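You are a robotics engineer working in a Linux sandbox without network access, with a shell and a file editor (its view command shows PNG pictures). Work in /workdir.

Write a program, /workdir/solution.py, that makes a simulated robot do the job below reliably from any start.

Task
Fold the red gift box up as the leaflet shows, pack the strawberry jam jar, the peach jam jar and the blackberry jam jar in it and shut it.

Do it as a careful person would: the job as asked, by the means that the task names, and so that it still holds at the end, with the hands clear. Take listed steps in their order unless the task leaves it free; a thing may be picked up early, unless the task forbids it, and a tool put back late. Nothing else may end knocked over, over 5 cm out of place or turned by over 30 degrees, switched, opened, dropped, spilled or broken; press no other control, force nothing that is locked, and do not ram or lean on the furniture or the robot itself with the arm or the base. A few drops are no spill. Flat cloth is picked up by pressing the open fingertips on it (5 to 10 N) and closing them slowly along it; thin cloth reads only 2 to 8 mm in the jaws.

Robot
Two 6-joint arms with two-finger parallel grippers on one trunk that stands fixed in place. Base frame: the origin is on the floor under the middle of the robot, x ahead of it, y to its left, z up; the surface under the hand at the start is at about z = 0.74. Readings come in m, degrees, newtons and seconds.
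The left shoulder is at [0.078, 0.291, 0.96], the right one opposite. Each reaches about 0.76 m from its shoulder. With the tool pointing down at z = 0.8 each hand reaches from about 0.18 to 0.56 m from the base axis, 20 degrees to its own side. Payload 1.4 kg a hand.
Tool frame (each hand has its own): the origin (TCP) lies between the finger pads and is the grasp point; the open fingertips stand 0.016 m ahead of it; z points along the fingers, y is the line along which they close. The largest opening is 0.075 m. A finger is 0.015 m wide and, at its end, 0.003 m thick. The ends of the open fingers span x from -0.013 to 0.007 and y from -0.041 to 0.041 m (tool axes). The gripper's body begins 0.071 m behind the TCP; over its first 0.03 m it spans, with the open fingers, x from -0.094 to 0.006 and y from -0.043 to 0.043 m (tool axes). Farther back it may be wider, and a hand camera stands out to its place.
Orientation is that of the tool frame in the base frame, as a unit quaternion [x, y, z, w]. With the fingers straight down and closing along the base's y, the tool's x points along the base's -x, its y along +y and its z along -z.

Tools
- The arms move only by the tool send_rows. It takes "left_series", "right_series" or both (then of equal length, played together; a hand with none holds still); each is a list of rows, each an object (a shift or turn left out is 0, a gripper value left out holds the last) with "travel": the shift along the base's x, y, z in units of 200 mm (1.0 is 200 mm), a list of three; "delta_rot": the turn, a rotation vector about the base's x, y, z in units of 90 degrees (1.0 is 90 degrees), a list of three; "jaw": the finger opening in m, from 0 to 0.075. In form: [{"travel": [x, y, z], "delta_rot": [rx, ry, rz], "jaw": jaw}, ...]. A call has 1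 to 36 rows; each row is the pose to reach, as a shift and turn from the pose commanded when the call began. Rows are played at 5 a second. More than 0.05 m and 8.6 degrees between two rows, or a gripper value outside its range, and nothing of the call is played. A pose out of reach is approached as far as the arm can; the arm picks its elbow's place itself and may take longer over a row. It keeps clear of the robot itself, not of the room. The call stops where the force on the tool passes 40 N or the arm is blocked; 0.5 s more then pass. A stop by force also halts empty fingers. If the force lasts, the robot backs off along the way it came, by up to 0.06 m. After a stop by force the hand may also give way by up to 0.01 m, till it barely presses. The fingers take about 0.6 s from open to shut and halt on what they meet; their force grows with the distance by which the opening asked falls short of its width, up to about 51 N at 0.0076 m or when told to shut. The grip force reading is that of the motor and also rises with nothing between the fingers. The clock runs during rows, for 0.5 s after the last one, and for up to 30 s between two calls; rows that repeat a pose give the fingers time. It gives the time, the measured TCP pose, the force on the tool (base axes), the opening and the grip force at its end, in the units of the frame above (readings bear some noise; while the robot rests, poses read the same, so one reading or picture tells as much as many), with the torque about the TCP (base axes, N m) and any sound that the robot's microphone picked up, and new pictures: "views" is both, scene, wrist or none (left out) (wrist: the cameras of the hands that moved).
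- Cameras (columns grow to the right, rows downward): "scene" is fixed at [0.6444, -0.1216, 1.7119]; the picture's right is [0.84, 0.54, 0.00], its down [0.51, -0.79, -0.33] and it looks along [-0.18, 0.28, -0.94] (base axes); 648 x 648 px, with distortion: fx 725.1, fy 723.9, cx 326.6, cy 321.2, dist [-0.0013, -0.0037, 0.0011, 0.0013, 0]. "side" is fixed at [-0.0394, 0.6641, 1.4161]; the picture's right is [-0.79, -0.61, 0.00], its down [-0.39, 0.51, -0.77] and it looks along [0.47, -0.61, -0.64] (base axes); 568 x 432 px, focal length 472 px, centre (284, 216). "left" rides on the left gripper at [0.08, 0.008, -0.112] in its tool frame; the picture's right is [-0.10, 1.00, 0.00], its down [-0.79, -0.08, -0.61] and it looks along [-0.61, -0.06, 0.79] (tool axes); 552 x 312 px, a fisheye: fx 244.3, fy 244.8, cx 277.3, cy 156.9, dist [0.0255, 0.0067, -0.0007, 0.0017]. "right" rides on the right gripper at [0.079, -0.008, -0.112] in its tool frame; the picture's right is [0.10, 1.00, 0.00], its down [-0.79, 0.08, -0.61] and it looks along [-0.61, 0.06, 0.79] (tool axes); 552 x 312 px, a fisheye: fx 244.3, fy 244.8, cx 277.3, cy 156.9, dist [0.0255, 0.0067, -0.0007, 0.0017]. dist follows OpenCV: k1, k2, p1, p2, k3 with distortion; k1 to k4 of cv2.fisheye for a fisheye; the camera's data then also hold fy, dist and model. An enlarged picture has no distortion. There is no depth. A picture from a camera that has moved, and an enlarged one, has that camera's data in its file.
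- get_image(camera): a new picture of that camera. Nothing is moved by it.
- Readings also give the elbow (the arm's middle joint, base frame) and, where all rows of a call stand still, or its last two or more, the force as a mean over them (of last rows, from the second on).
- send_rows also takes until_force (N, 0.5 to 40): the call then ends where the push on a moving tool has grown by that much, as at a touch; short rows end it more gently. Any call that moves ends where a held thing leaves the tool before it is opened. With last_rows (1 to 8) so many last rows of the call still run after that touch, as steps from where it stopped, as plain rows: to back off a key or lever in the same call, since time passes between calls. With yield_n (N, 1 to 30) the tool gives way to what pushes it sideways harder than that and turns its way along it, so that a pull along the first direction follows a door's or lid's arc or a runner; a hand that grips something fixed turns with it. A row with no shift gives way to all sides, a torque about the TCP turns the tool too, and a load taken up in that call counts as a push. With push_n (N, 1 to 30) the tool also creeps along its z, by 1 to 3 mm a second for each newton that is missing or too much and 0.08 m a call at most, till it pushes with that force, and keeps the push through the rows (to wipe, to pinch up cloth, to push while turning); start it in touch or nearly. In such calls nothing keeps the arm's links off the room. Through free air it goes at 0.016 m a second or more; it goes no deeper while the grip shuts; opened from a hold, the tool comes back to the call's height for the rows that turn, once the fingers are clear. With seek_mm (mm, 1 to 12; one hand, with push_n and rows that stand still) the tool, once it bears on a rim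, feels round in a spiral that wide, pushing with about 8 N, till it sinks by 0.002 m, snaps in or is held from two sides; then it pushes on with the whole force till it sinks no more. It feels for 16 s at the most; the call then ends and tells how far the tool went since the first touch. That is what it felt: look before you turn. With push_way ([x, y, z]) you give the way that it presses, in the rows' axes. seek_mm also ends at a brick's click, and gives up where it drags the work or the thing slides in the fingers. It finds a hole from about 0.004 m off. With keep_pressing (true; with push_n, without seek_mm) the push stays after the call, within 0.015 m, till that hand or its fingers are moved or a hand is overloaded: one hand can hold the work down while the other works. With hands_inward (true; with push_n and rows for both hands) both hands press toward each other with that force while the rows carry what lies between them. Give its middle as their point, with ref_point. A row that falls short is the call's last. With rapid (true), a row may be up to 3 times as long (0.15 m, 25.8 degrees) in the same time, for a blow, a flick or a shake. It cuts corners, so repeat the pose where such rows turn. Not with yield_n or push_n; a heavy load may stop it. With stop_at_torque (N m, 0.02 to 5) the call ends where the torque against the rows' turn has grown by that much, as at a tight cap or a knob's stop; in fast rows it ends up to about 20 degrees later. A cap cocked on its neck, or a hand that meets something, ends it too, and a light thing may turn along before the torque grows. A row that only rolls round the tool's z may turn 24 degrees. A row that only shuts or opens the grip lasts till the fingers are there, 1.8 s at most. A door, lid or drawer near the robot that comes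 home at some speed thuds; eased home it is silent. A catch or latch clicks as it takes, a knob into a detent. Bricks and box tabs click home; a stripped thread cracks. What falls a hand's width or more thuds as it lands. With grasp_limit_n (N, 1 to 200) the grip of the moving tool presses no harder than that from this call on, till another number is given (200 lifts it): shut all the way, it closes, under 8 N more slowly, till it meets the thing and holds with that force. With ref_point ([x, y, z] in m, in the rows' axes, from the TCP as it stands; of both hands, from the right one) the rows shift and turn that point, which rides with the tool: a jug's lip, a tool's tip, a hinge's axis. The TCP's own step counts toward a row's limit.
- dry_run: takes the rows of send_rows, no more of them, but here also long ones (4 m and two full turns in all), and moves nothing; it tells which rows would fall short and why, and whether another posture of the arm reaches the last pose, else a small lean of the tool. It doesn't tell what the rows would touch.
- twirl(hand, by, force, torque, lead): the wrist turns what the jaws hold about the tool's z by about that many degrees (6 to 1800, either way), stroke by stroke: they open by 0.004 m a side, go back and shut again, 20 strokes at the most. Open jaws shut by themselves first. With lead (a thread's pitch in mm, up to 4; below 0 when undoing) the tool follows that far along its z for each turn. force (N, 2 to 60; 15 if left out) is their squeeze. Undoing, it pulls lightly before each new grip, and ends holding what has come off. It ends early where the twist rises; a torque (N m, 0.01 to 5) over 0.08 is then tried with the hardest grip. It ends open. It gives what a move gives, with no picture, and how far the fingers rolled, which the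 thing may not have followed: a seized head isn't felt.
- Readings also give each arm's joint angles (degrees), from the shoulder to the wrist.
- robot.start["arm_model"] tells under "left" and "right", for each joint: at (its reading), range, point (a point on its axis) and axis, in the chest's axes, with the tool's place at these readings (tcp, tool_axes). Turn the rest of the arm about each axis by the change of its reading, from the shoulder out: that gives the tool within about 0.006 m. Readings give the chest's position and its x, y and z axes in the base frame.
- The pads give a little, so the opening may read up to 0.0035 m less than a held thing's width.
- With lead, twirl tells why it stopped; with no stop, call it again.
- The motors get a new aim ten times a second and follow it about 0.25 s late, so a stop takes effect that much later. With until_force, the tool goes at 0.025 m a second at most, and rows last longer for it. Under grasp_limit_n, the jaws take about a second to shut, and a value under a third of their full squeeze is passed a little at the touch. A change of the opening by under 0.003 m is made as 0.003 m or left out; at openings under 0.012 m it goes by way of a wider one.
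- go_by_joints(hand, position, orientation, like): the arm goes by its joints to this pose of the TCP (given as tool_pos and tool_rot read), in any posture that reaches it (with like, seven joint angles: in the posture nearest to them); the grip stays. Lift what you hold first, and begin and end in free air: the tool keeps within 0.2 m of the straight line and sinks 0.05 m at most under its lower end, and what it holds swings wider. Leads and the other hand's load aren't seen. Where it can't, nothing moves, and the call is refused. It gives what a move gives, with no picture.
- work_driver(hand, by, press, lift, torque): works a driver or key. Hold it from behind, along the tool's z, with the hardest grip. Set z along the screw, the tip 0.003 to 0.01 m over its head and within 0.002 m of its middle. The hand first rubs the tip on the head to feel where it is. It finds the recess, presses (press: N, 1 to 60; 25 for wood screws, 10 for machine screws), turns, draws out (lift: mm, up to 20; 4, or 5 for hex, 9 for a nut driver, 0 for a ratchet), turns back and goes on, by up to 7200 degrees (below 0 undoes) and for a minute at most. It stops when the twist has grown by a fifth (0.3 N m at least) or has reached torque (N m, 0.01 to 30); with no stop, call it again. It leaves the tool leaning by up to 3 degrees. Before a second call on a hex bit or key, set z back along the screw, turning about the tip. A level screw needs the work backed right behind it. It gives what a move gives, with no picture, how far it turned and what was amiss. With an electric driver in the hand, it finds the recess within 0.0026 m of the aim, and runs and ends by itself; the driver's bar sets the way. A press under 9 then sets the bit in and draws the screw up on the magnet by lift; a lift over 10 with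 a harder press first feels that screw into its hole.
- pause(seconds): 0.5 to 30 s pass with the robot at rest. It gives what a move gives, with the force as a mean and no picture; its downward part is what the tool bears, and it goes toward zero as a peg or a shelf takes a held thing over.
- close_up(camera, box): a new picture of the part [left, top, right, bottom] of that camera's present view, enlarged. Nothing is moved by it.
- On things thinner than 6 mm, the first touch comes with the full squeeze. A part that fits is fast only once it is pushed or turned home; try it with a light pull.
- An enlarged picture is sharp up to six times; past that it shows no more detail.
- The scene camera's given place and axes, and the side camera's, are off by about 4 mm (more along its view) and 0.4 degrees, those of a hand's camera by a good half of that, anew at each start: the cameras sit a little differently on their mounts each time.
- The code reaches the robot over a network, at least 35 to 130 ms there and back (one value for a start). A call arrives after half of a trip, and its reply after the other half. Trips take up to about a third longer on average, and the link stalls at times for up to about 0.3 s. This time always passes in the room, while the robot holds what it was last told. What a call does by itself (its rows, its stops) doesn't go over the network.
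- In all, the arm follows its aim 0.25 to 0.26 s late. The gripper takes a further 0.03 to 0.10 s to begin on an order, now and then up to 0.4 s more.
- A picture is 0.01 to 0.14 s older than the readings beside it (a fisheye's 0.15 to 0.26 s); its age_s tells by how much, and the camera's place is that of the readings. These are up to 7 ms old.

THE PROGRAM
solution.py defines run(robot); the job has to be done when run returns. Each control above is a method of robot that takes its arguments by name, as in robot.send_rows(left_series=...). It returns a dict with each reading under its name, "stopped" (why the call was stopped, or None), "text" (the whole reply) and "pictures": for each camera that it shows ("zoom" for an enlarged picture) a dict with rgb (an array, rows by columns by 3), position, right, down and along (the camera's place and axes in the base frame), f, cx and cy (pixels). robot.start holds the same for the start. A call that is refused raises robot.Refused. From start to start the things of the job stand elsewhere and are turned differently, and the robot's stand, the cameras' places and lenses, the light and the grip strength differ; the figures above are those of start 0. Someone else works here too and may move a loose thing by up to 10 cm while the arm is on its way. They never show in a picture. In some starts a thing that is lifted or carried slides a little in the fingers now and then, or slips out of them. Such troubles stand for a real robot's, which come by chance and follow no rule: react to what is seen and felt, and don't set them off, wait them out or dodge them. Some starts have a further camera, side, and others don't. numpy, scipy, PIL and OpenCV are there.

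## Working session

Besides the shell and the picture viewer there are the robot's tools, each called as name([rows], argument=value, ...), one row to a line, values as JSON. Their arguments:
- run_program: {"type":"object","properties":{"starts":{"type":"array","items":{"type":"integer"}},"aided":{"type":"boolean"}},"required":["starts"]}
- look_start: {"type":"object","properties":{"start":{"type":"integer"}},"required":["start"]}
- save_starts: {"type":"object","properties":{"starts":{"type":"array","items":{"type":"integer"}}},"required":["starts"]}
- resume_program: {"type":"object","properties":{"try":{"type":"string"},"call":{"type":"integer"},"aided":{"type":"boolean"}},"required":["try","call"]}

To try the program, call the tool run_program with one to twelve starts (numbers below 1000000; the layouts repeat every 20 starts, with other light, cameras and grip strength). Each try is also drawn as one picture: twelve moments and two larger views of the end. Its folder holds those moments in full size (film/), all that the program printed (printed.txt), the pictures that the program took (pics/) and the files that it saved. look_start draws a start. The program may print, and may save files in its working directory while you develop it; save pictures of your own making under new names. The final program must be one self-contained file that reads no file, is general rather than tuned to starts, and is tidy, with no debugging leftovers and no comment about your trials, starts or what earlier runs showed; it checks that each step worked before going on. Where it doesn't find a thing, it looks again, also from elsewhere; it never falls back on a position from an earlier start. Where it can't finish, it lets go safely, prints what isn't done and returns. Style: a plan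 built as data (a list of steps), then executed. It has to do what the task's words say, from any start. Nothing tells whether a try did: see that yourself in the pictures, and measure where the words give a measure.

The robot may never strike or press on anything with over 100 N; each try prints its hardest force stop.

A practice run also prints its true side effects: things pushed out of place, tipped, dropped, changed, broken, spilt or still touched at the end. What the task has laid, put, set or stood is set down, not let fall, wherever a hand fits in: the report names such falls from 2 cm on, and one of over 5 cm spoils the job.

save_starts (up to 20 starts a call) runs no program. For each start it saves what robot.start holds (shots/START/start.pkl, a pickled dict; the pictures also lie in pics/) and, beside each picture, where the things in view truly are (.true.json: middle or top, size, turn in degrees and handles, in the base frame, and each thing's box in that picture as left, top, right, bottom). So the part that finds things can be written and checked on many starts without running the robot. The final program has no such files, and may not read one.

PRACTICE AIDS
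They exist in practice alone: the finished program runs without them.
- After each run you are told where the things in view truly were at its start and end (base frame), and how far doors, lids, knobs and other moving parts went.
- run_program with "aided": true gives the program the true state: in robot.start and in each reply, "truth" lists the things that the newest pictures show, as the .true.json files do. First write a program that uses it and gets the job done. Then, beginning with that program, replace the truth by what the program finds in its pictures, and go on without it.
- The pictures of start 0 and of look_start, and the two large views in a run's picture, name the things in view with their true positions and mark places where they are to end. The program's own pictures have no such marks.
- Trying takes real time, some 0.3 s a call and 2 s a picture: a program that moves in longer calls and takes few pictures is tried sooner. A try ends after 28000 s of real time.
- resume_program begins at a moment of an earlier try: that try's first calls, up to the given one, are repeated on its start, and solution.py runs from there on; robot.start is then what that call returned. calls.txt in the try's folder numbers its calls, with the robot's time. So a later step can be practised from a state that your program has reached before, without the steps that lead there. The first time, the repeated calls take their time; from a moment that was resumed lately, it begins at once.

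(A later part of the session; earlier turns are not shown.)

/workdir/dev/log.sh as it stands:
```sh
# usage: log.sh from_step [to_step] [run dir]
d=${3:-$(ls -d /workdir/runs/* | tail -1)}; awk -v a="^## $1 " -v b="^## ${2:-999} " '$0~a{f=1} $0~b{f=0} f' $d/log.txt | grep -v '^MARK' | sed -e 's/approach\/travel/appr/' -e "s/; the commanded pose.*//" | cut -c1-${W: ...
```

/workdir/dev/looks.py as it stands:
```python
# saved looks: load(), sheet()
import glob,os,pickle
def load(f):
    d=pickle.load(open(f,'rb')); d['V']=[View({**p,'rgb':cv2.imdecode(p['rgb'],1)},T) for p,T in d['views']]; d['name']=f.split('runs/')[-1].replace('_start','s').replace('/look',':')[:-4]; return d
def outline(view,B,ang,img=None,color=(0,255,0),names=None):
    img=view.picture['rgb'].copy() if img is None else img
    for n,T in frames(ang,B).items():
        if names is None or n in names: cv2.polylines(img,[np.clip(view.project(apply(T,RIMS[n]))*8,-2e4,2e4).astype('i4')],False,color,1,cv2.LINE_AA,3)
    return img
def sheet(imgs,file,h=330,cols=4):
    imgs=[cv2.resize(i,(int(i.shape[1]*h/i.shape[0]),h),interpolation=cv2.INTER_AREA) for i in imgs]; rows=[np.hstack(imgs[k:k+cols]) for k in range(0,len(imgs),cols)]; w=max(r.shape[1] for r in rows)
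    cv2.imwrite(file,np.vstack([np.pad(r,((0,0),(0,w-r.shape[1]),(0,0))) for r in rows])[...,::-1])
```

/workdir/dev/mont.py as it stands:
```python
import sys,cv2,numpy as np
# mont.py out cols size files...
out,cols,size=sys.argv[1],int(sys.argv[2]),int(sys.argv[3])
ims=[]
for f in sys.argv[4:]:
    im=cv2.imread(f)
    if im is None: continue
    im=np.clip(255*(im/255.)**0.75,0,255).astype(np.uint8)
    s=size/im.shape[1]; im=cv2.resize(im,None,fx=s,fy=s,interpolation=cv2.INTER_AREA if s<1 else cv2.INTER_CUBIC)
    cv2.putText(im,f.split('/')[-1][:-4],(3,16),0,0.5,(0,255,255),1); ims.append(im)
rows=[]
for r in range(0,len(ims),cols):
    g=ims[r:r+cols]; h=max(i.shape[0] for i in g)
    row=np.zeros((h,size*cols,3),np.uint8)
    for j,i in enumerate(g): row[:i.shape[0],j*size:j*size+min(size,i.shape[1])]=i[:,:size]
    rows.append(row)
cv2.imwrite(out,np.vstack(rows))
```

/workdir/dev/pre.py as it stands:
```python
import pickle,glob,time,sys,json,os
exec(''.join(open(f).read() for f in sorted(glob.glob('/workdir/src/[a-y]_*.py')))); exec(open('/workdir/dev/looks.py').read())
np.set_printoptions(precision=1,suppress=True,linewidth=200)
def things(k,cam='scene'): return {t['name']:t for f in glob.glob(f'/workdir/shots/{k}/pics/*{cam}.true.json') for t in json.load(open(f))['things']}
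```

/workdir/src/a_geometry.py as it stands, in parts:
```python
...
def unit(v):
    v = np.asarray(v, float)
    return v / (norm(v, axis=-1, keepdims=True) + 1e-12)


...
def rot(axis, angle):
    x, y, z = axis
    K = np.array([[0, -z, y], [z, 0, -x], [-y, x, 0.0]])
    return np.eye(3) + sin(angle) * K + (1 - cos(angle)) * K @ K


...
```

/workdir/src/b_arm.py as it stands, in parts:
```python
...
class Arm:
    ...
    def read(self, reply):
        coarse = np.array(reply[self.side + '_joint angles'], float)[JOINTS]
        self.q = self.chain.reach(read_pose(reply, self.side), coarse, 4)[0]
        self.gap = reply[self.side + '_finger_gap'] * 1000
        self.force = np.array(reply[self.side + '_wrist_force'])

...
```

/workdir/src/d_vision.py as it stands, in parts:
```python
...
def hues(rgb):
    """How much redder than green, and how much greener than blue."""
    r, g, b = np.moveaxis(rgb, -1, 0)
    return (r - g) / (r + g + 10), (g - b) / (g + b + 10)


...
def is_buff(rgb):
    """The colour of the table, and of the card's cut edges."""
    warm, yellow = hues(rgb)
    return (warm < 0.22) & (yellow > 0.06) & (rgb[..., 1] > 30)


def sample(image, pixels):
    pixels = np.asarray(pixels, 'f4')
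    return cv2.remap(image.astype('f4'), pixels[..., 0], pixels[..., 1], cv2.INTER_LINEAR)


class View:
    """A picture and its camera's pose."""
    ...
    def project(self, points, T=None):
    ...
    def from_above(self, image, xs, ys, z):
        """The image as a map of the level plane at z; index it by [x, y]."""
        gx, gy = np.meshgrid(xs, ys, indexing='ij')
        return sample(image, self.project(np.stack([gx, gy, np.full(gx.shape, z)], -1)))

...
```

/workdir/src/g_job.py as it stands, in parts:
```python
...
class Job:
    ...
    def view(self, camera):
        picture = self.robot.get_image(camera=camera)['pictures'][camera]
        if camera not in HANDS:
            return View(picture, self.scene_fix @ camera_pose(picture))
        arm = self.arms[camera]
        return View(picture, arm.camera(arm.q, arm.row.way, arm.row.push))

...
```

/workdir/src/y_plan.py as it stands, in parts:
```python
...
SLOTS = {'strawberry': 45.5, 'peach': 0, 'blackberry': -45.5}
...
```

View /tmp/s.png

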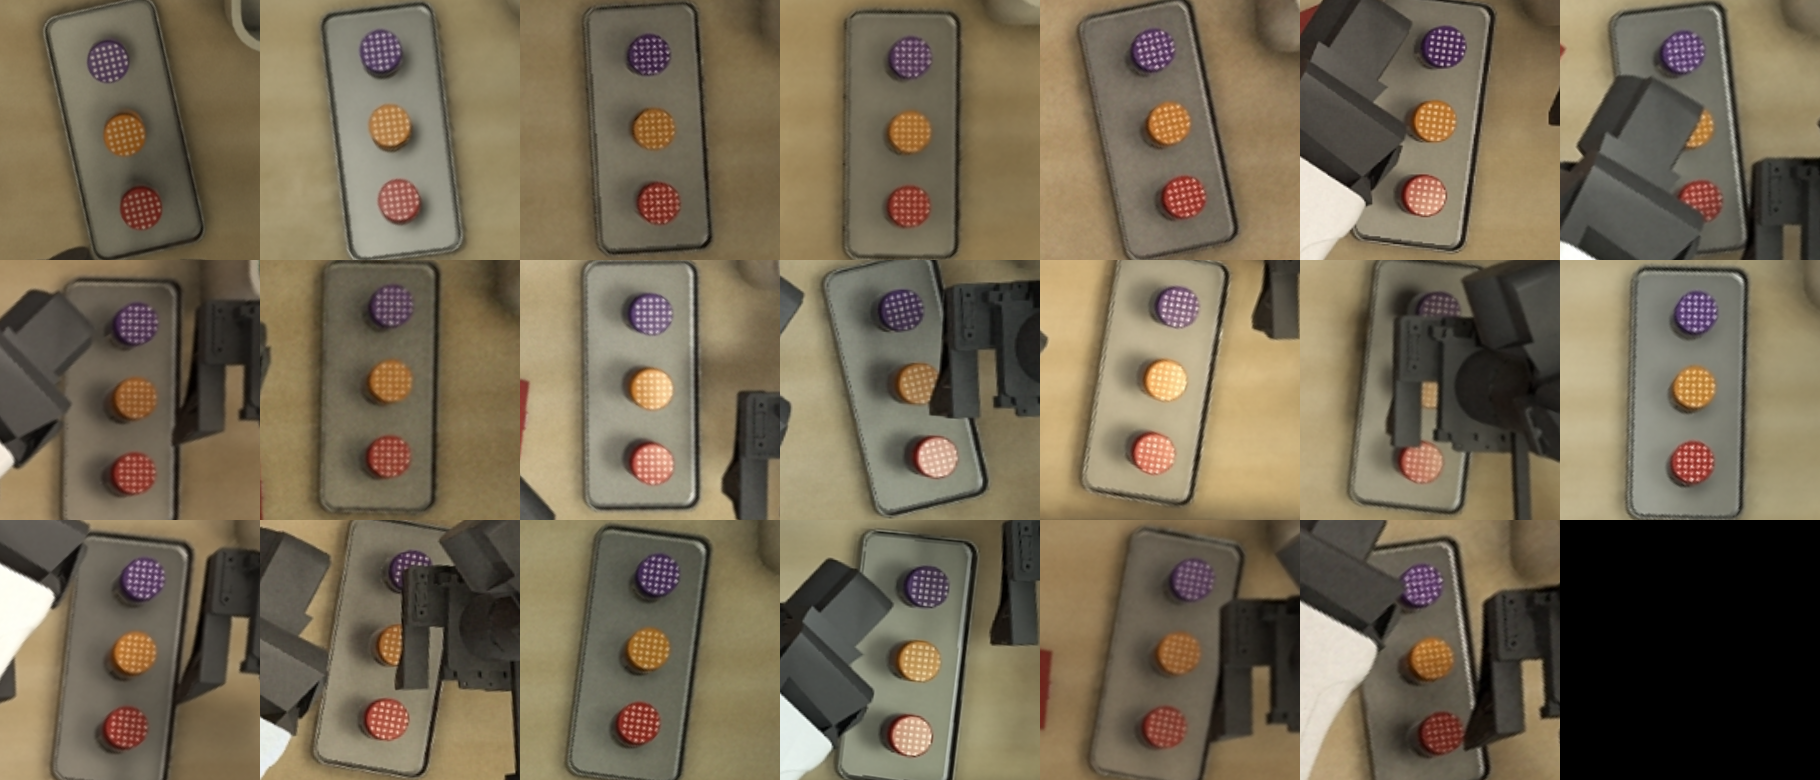

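```bash
cd /workdir; cat > /tmp/t4.py <<'E'
exec(open('/workdir/dev/pre.py').read())
np.set_printoptions(precision=2)
for d in sorted(glob.glob('/workdir/runs/066_start*')):
    k=int(d.split('start')[-1]); log=pickle.load(open(d+'/log.pkl','rb')); v=View(log['scene']['pictures']['scene']); T=things(k); out=[]
    for n in SLOTS:
        c=np.array(T[n+' jam jar']['centre'])*1e3; a=np.arange(-60,61.)
        rgb=v.from_above(v.picture['rgb'],c[0]+a,c[1]+a,775); G=lambda i,s:cv2.GaussianBlur(i,(0,0),s)
        L=np.log(rgb[...,1:].sum(2)+20); e=np.sqrt(G((G(L,.8)-G(L,2.5))**2,2.5)); w,y=hues(G(rgb,2.5)); r=np.hypot(*np.meshgrid(a,a))
        out.append(f'{n[:5]} w{np.median(w[r<12]):.2f} y{np.median(y[r<12]):.2f} e{np.median(e[r<12]):.3f}')
    w,y=hues(v.rgb); m=is_buff(v.rgb); print(k,*out,'wood %.2f %.2f'%(np.median(w[m]),np.median(y[m])),'bg e %.3f'%np.percentile(e[r>35],25))
E
python3 /tmp/t4.py; cat runs/067_start10/pics/409_zoom.json | head -30 | tr -d '\n '; python3 dev/mont.py 2>&1 | head -3; python3 - <<'E'
import cv2,numpy as np
cv2.imwrite('/tmp/s.png',np.hstack([cv2.imread(f'/workdir/runs/067_start10/{n}_scene.png')[:648,:648] for n in ('p02_packed','p05_wings')]))
E
```

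```text
0 straw w0.30 y0.10 e0.201 peach w0.17 y0.26 e0.108 black w0.08 y-0.06 e0.145 wood 0.07 0.17 bg e 0.005
1 straw w0.21 y0.05 e0.114 peach w0.14 y0.22 e0.078 black w0.09 y-0.11 e0.142 wood 0.05 0.15 bg e 0.005
10 straw w0.15 y0.07 e0.142 peach w0.13 y0.22 e0.103 black w0.09 y-0.16 e0.171 wood 0.04 0.12 bg e 0.008
11 straw w0.29 y0.11 e0.180 peach w0.12 y0.21 e0.061 black w0.09 y-0.06 e0.115 wood 0.07 0.16 bg e 0.005
13 straw w0.33 y0.06 e0.217 peach w0.15 y0.30 e0.107 black w0.11 y-0.19 e0.159 wood 0.04 0.12 bg e 0.004
16 straw w0.34 y0.10 e0.247 peach w0.16 y0.35 e0.116 black w0.12 y-0.16 e0.189 wood 0.04 0.15 bg e 0.008
17 straw w0.23 y0.09 e0.184 peach w0.12 y0.24 e0.122 black w0.09 y-0.14 e0.176 wood 0.03 0.13 bg e 0.006
19 straw w0.38 y0.09 e0.188 peach w0.19 y0.35 e0.083 black w0.15 y-0.17 e0.138 wood 0.07 0.14 bg e 0.008
2 straw w0.34 y0.10 e0.208 peach w0.18 y0.34 e0.108 black w0.14 y-0.16 e0.194 wood 0.07 0.16 bg e 0.007
6 straw w0.33 y0.07 e0.169 peach w0.16 y0.32 e0.083 black w0.12 y-0.18 e0.143 wood 0.05 0.13 bg e 0.005
7 straw w0.34 y0.08 e0.163 peach w0.19 y0.29 e0.080 black w0.13 y-0.12 e0.139 wood 0.08 0.14 bg e 0.005
9 straw w0.22 y0.07 e0.115 peach w0.10 y0.17 e0.051 black w0.07 y-0.09 e0.121 wood 0.05 0.13 bg e 0.007
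{"position":[0.363,0.2636,1.7826],"right":[-0.9978,0.0663,0.0],"down":[0.0638,0.9595,-0.2745],"along":[-0.0182,-0.2739,-0.9616],"f":1811.4,"cx":423.7,"cy":158.7,"age_s":0.098}Traceback (most recent call last):
  File "/workdir/dev/mont.py", line 3, in <module>
    out,cols,size=sys.argv[1],int(sys.argv[2]),int(sys.argv[3])
```

View /tmp/s.png

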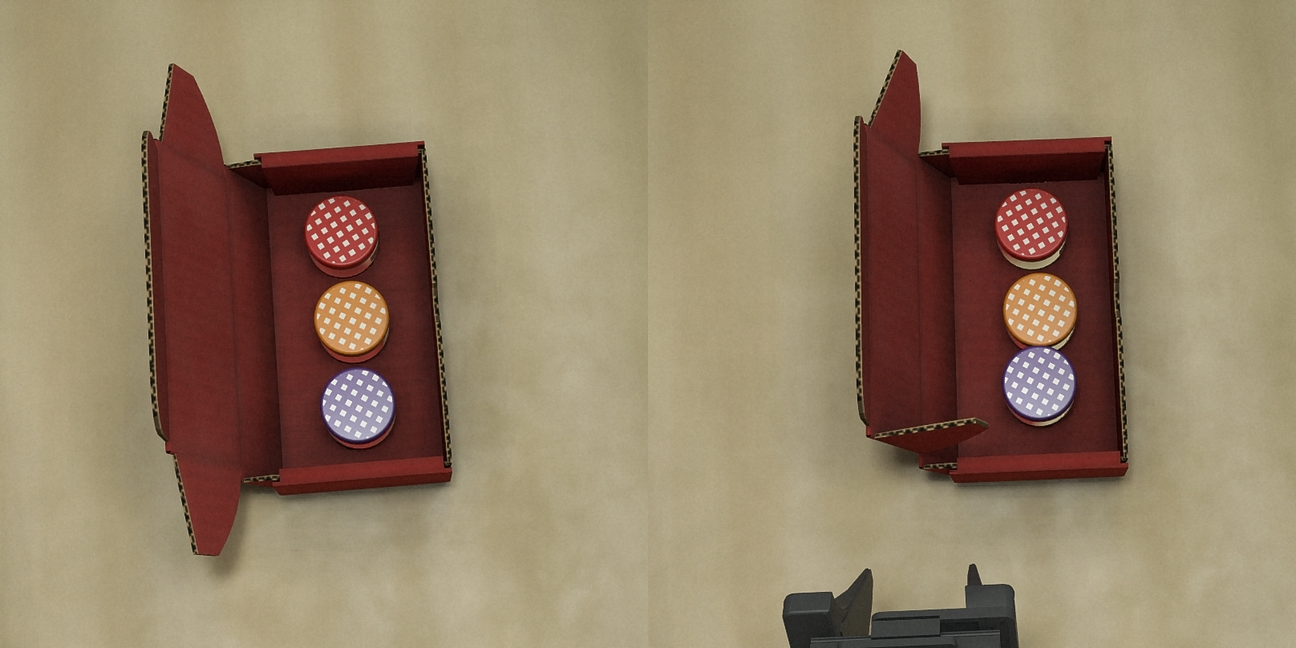

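```bash
cd /workdir; cat >> src/d_vision.py <<'E'
JAR_WIDTH, JAR_HEIGHT = 42.0, 35.0
LID_HUES = {'strawberry': 16, 'peach': 60, 'blackberry': -50}


def find_lid(view, name, around, reach):
    """The middle of a jar's dotted lid, at the height of the point around and within reach of it; or None."""
    def blur(image, width):
        return cv2.GaussianBlur(image, (0, 0), width)
    xs, ys = (c + np.arange(-reach - 28, reach + 29.0) for c in around[:2])
    rgb = view.from_above(view.picture['rgb'], xs, ys, around[2])
    light = np.log(rgb[..., 1:].sum(2) + 20)
    dots = np.sqrt(blur((blur(light, 0.8) - blur(light, 2.5)) ** 2, 2))
    warm, yellow = hues(blur(rgb, 2.5))
    like = np.clip(dots / 0.016 - 1, 0, 1) * (np.hypot(warm, yellow) > 0.06) * (
        abs(np.degrees(np.arctan2(yellow, warm)) - LID_HUES[name]) < 24)
    radius = np.hypot(*np.mgrid[-28:29, -28:29])
    disc, ring = radius < 20, abs(radius - 26) < 2.5
    score = cv2.matchTemplate(like.astype('f4'), (disc / disc.sum() - 0.4 * ring / ring.sum()).astype('f4'), cv2.TM_CCORR)
    if score.max() < 0.5:
        return None
    middle = around + np.r_[np.unravel_index(score.argmax(), score.shape), reach] - reach
    away = unit((middle - view.T[:3, 3]) * [1, 1, 0])
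    ways = np.array([rot(Z, angle) @ away for angle in range(-110, 111, 5)])
    trials = middle + np.array(list(product(np.arange(-5, 5.1, 0.5), np.arange(-5, 5.1, 0.5), [0])))
    inside, outside = (sample(view.rgb, view.project(trials[:, None] + r * ways)) for r in (19.8, 22.2))
    return trials[norm((inside - outside).mean(1), axis=1).argmax()]


E
sed -i '/^JAR_WIDTH, JAR_HEIGHT = 42.0, 35.0$/,+2d' src/f_room.py; head -8 src/f_room.py
cat > /tmp/t4.py <<'E'
exec(open('/workdir/dev/pre.py').read())
ims=[]
def crop(v,p):
    a=np.arange(-35,35,.5); im=v.from_above(v.picture['rgb'],p[0]+a,p[1]+a,p[2]).astype('u1'); cv2.circle(im,(70,70),42,(0,255,0),1); ims.append(im)
for d in sorted(glob.glob('/workdir/runs/066_start*')):
    k=int(d.split('start')[-1]); log=pickle.load(open(d+'/log.pkl','rb')); v=View(log['scene']['pictures']['scene']); T=things(k); out=[]; t0=time.process_time()
    for n in SLOTS:
        c=np.array(T[n+' jam jar']['centre'])*1e3; p=find_lid(v,n,np.array([420,0,779.]),550)
        out.append(None if p is None else (p-c)[:2])
        if p is not None and k in (0,9,10,11,19): crop(v,p)
    print(k,*out,round(time.process_time()-t0,1))
for n in ('409','438'):
    pic=json.load(open(f'/workdir/runs/067_start10/pics/{n}_zoom.json')); pic['rgb']=cv2.imread(f'/workdir/runs/067_start10/pics/{n}_zoom.png')[...,::-1].copy(); v=View(pic)
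    for n in SLOTS:
        p=find_lid(v,n,np.array([385,100,778.]),150); print(p,end=' ')
        if p is not None: crop(v,p)
sheet(ims,'/tmp/s.png',140,9)
E
python3 /tmp/t4.py
```

```text
# ---------------------------------------------------------------- the room

class Room:
    """The table's front edge, the loose jars, and how far each spot is from something low or tall."""
    CELL = 5
    XS, YS = np.arange(100, 860, CELL), np.arange(-700, 800, CELL)
    LOW, TALL = TABLE + 14, TABLE + 230

0 [-6.  6.] [-4.5  5.5] [-5.  6.] 1.0
1 [5.  1.5] [2. 1.] [6.5 0. ] 0.8
10 [ 6.5 -8.5] [7. 1.] [  7. -10.] 0.8
11 [10.5  3.5] [10.5  5. ] [8.5 3. ] 0.8
13 [ 3.5 -5. ] [ 2.5 -3. ] [ 4.  -5.5] 0.9
16 [2.5 0. ] [-2.  7.] [0.5 9. ] 0.8
17 [-11.5 -11. ] [-14.  -2.] [-11.5 -10. ] 0.8
19 [-8.5 -1.5] [-23.5  19. ] [-11.5  -3.5] 0.8
2 [ 1.5 -5. ] [2.5 2. ] [ 0.5 -4. ] 0.9
6 [ 3.5 -2.5] [1. 3.] [ 5. -3.] 0.8
7 [-7.5 -6. ] [-8. -5.] [-11.5  -6.5] 0.8
9 [ 1.5 -1. ] [ 1.5 -2. ] [ 1.  -2.5] 0.8
[362.5 -13.  778. ] [391.  68. 778.] [389.5 118.  778. ] [411. 149. 778.] [357.5  76.5 778. ] [360.5 118.5 778. ] 
```

View /tmp/s.png

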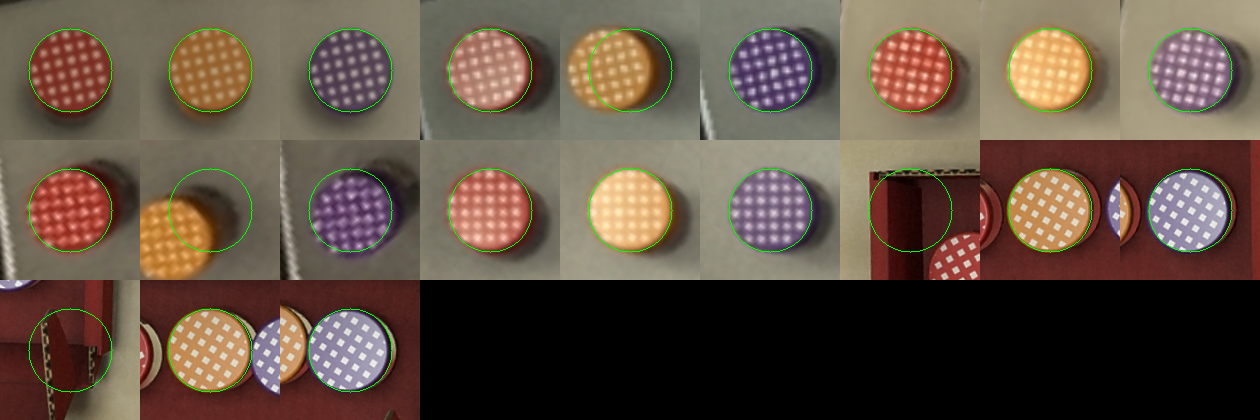

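```bash
cd /workdir; python3 - <<'E'
s=open('src/d_vision.py').read()
a=s.index("    def blur(image, width):"); b=s.index("    middle = around + np.r_")
s=s[:a]+'''    xs, ys = (c + np.arange(-reach - 26, reach + 27.0) for c in around[:2])
    rgb = view.from_above(view.picture['rgb'], xs, ys, around[2])
    light = cv2.GaussianBlur(np.log(rgb[..., 1:].sum(2) + 20), (0, 0), 1.1)
    xx, yy, xy = (cv2.Sobel(light, -1, *order) / 4 for order in ((2, 0), (0, 2), (1, 1)))
    dots = -(xx + yy) / 2 - 1.5 * np.hypot((xx - yy) / 2, xy) > 0.006
    dotted = cv2.dilate(dots.astype('f4'), cv2.getStructuringElement(cv2.MORPH_ELLIPSE, (5, 5)))
    warm, yellow = hues(cv2.GaussianBlur(rgb, (0, 0), 3))
    hued = (abs(np.degrees(np.arctan2(yellow, warm)) - LID_HUES[name]) < 24) & (np.hypot(warm, yellow) > 0.06)
    radius = np.hypot(*np.mgrid[-26:27, -26:27])
    disc, ring = radius < 20, abs(radius - 24) < 2.5
    kernel = disc / disc.sum() - 0.3 * ring / ring.sum()
    score = cv2.matchTemplate(dotted * hued, kernel.astype('f4'), cv2.TM_CCORR)
    if os.environ.get('DBG'): print('%.2f'%score.max(),'%.2f'%np.where(np.hypot(*(np.indices(score.shape).T-np.unravel_index(score.argmax(),score.shape)).T)>40,score,0).max(),end=' | ')
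    if score.max() < 0.5:
        return None
'''+s[b:]
s=s.replace("np.arange(-5, 5.1, 0.5), np.arange(-5, 5.1, 0.5), [0]","np.arange(-3, 3.1, 0.5), np.arange(-3, 3.1, 0.5), [0]")
open('src/d_vision.py','w').write(s)
E
DBG=1 python3 /tmp/t4.py
```

```text
0.85 0.19 | 0.83 0.44 | 0.73 0.00 | 0 [-6.  6.] [-4.5  5.5] [-5.  6.] 1.0
0.82 0.21 | 0.82 0.28 | 0.83 0.00 | 1 [5.  1.5] [6. 1.] [6.5 0. ] 0.8
0.84 0.30 | 0.82 0.26 | 0.84 0.00 | 10 [ 6.5 -8.5] [ 7. -9.] [  7. -10.] 0.8
0.84 0.18 | 0.84 0.38 | 0.71 0.00 | 11 [10.5  3.5] [10.5  5. ] [9. 4.] 0.8
0.81 0.29 | 0.80 0.16 | 0.83 0.00 | 13 [ 3.5 -5. ] [ 2.5 -3. ] [ 4.  -5.5] 0.8
0.83 0.29 | 0.81 0.38 | 0.84 0.00 | 16 [2.5 0. ] [1.  2.5] [-2.  2.] 0.8
0.86 0.22 | 0.80 0.25 | 0.81 0.00 | 17 [-11.5 -11. ] [-10.  -9.] [-11.5 -10. ] 0.8
0.82 0.38 | 0.81 0.41 | 0.85 0.00 | 19 [-8.5 -1.5] [-8.5 -1. ] [-11.5  -3.5] 0.8
0.82 0.31 | 0.80 0.39 | 0.82 0.00 | 2 [ 1.5 -5. ] [ 1.5 -3.5] [ 0.5 -4. ] 0.9
0.83 0.23 | 0.81 0.22 | 0.84 0.00 | 6 [ 3.5 -2.5] [ 4.  -1.5] [ 5. -3.] 0.8
0.83 0.19 | 0.80 0.38 | 0.84 0.00 | 7 [-8. -6.] [-8. -5.] [-11.5  -6.5] 0.9
0.85 0.36 | 0.84 0.45 | 0.82 0.00 | 9 [ 1.5 -1. ] [ 1.5 -1.5] [ 1.  -2.5] 0.8
0.76 0.38 | [394.  18. 778.] 0.81 0.17 | [391.  68. 778.] 0.55 0.00 | [389.5 118.  778. ] 0.76 0.41 | [359.5  26.5 778. ] 0.79 0.16 | [357.5  76.5 778. ] 0.50 0.00 | None 
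```

View /tmp/s.png

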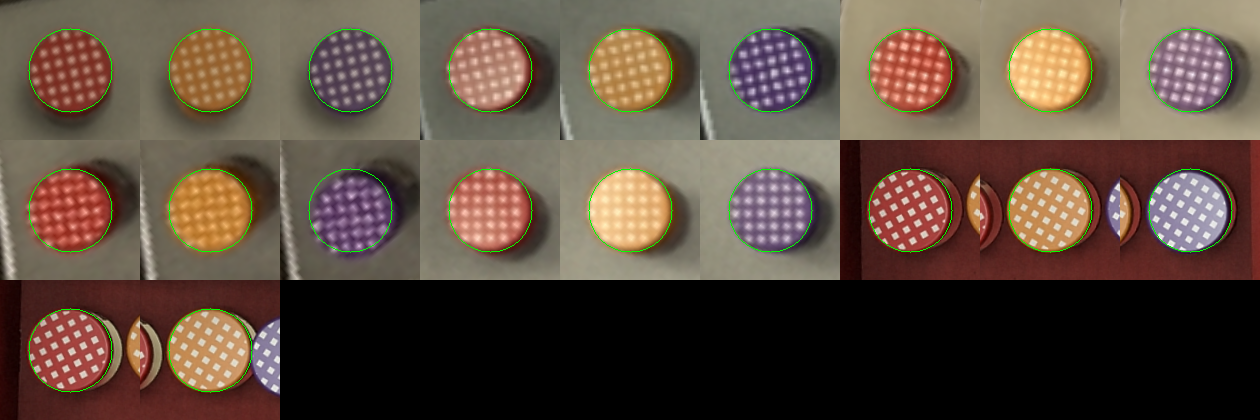

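```bash
cd /workdir; python3 - <<'E'
s=open('src/d_vision.py').read()
s=s.replace("LID_HUES = {'strawberry': 16, 'peach': 60, 'blackberry': -50}","LID_HUES = {'strawberry': (-12, 39), 'peach': (41, 88), 'blackberry': (-120, -15)}")
s=s.replace("""    hued = (abs(np.degrees(np.arctan2(yellow, warm)) - LID_HUES[name]) < 24) & (np.hypot(warm, yellow) > 0.06)
""","""    hued = (np.digitize(np.degrees(np.arctan2(yellow, warm)), LID_HUES[name]) == 1) & (np.hypot(warm, yellow) > 0.05)
""").replace("> 0.006","> 0.010")
open('src/d_vision.py','w').write(s)
E
DBG=1 python3 /tmp/t4.py | cut -c1-200 | sed 's/\[.*\]//' ; sed -i "/os.environ.get('DBG')/d" src/d_vision.py; grep -n -A12 "def raise_front" runs/069_start10/solution.py | cut -c1-140; W=170 sh dev/log.sh 5 8 runs/069_start10 | grep -v lift_flap; grep -l "150" dev/e2[0-9].py dev/e1[5-9].py; cat dev/e20.py | cut -c1-260 | head -20
```

```text
0.83 0.11 | 0.81 0.25 | 0.78 0.00 | 0  1.0
0.81 0.11 | 0.79 0.23 | 0.83 0.00 | 1  0.8
0.82 0.21 | 0.80 0.13 | 0.83 0.00 | 10  0.9
0.84 0.14 | 0.81 0.34 | 0.77 0.00 | 11  0.9
0.81 0.20 | 0.78 0.26 | 0.82 0.00 | 13  0.8
0.83 0.14 | 0.80 0.26 | 0.83 0.00 | 16  0.9
0.85 0.17 | 0.78 0.21 | 0.81 0.00 | 17  0.9
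0.81 0.21 | 0.79 0.24 | 0.83 0.00 | 19  1.0
0.82 0.21 | 0.80 0.34 | 0.81 0.00 | 2  0.8
0.82 0.15 | 0.78 0.20 | 0.83 0.00 | 6  0.8
0.81 0.12 | 0.78 0.36 | 0.83 0.00 | 7  0.8
0.84 0.18 | 0.78 0.36 | 0.81 0.00 | 9  1.0
0.80 0.22 |  
1196:def raise_front(job, station):
1197-    """Fold the front wall well past upright, so that it springs back to about upright; then move the box on."""
1198-    hand = 'left'
1199-    FRONT_PINCH.take(job, hand)
1200-    job.move(hand, [FRONT_PINCH.aim({'front': angle}, 4) for angle in np.linspace(40, 146, 20)], spin=4)
1201-    expect(job.arms[hand].gap > 1.2, 'the front wall slipped out of the fingers')
1202-    job.move(hand, [FRONT_PINCH.aim({'front': angle}) for angle in np.linspace(135, 83, 8)], spin=4, rest=0)
1203-    job.angles['front'] = 83
1204-    job.carry(hand, FRONT_PINCH.aim(job.angles), station)
1205-    job.let_go(hand)
1206-
1207-
1208-def on_base(height, press=0):
## 5 fold the front wall up [388. 227.  -6.]
164 269s appr l(17,-112,60) e(-1,-0,-2) g20.5 box 0,-2,-0,1,0
167 271s raise_front/take l(19,-106,32) e(-3,1,-4) g20.5
168 272s take/settle l(22,-106,35) e(1,-0,0) g20.5
169 274s raise_front/take l(32,-78,13) e(-5,2,-2) g20.5
170 275s raise_front/take l(36,-75,22) e(-2,1,-3) g12.2 outerR=-1 box -1,2,-0,4,2
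171 277s take/pinch l(36,-72,24) e(-2,3,-1) g2.6 front=38 outerR=1 box -1,1,-0,3,1
173 287s _run_module_as_main/raise_front l(35,-21,22) e(-3,2,0) g3.0 front=142 frontearR=-9 backearR=1 frontearL=-9 box -1,6,-0,1,0
174 291s _run_module_as_main/raise_front l(35,-51,36) e(-0,-2,-1) g2.6 front=82 frontearR=-1 back=1 frontearL=-1 box 1,-2,-0,2,1
175 295s raise_front/carry l(35,-52,35) e(-4,3,-3) g2.6 front=81 box -2,4,0,2,1
176 296s raise_front/let_go l(35,-51,34) e(-1,3,-1) g2.6 box -2,5,0,1,1
177 298s raise_front/let_go l(34,-52,34) e(-1,3,-1) g27.7 front=76 box -2,5,0,1,0
178 299s raise_front/let_go l(14,-56,85) e(1,3,-0) g27.7 box -2,5,0,1,0
## 6 lift the tuck flap [385. 190. -24.]
180 304s appr l(2,211,52) e(-9,-5,-6) g61.7 box -2,5,0,1,0
   !! {'stopped': 'stopped in row 6 (left hand): the held thing left the tool
## 7 fold the back wall up [385. 195. -24.]
197 348s appr r(82,8,73) e(1,4,-2) g0.0 box 0,2,0,1,0
200 350s _run_module_as_main/raise_back r(79,5,6) e(-1,-2,-4) g0.0 front=69
   !! {'stopped': 'stopped in row 9 (right hand): the arm was blocked (hand on something outside)
201 353s _run_module_as_main/raise_back r(80,7,3) e(0,0,0) g0.0
TROUBLE stopped in row 9 (right hand): the arm was blocked (hand on something outside)
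dev/e25.py
dev/e15.py
dev/e16.py
dev/e17.py
def main():
    h='right'; e=1; pt=lambda o,g:fpt(o,(-e,0),g); g=0.06; K=dict(pad=True,psi=15,y=-12)
    G,_,tip,o=roll_pose(e,0,20,32,g,lap=16,off=5,**K); po=fpt(o,(e,0),g)
    c.travel(h,G@pose(p=(0,0,-0.05)),{h:g},grasp_limit_n=200); c.move({h:[G@pose(p=(0,0,-0.02))]}); c.servo(h); c.move({h:[G]},v=0.008); rep('under',pt=po)
    path=[roll_pose(e,b,np.interp(b,[0,6],[32,55]),32,g,lap=np.interp(b,[0,15],[17,22]),**K)[0] for b in (0,3,6,15,25,40,55,70)]
    audit(h,path,g,skip=['innerR'])
    c.move({h:path},v=0.01); rep('b70',pt=po)
    G,po=deep(e,42,50,g,rad=80,off=3); c.move({h:[roll_pose(e,45,35,35,g,lap=30,**K)[0],G,deep(e,42,50,g,off=2)[0]]},v=0.008); c.servo(h); rep('deep',pt=po)
    for g in (0.04,0.02,0.008):
        G,po=deep(e,42,48,g,off=1); c.move({h:[G]},{h:g},v=0.012); rep('close',pt=po)
    c.servo(h); G,po=deep(e,42,46,0.003); c.move({h:[G]},{h:0},settle=4); rep('pinch',pt=po)
    for b,t in ((33,65),(20,85),(8,100),(2,106),(0,112)):
        c.move({h:[deep(e,b,t,0.003)[0]]},w=4,v=0.006); rep(f't{t}',pt=po)
    audit(h,[c.arm[h].aim],0.003,skip=['innerR','topR','outerR'])
    c.move({h:[deep(e,30,92,0.003)[0]]},w=5,v=0.008); c.move({h:[c.arm[h].aim]},{h:0.03},settle=2); rep('open',pt=po); up(h,0.08); rep('up'); mark()
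```

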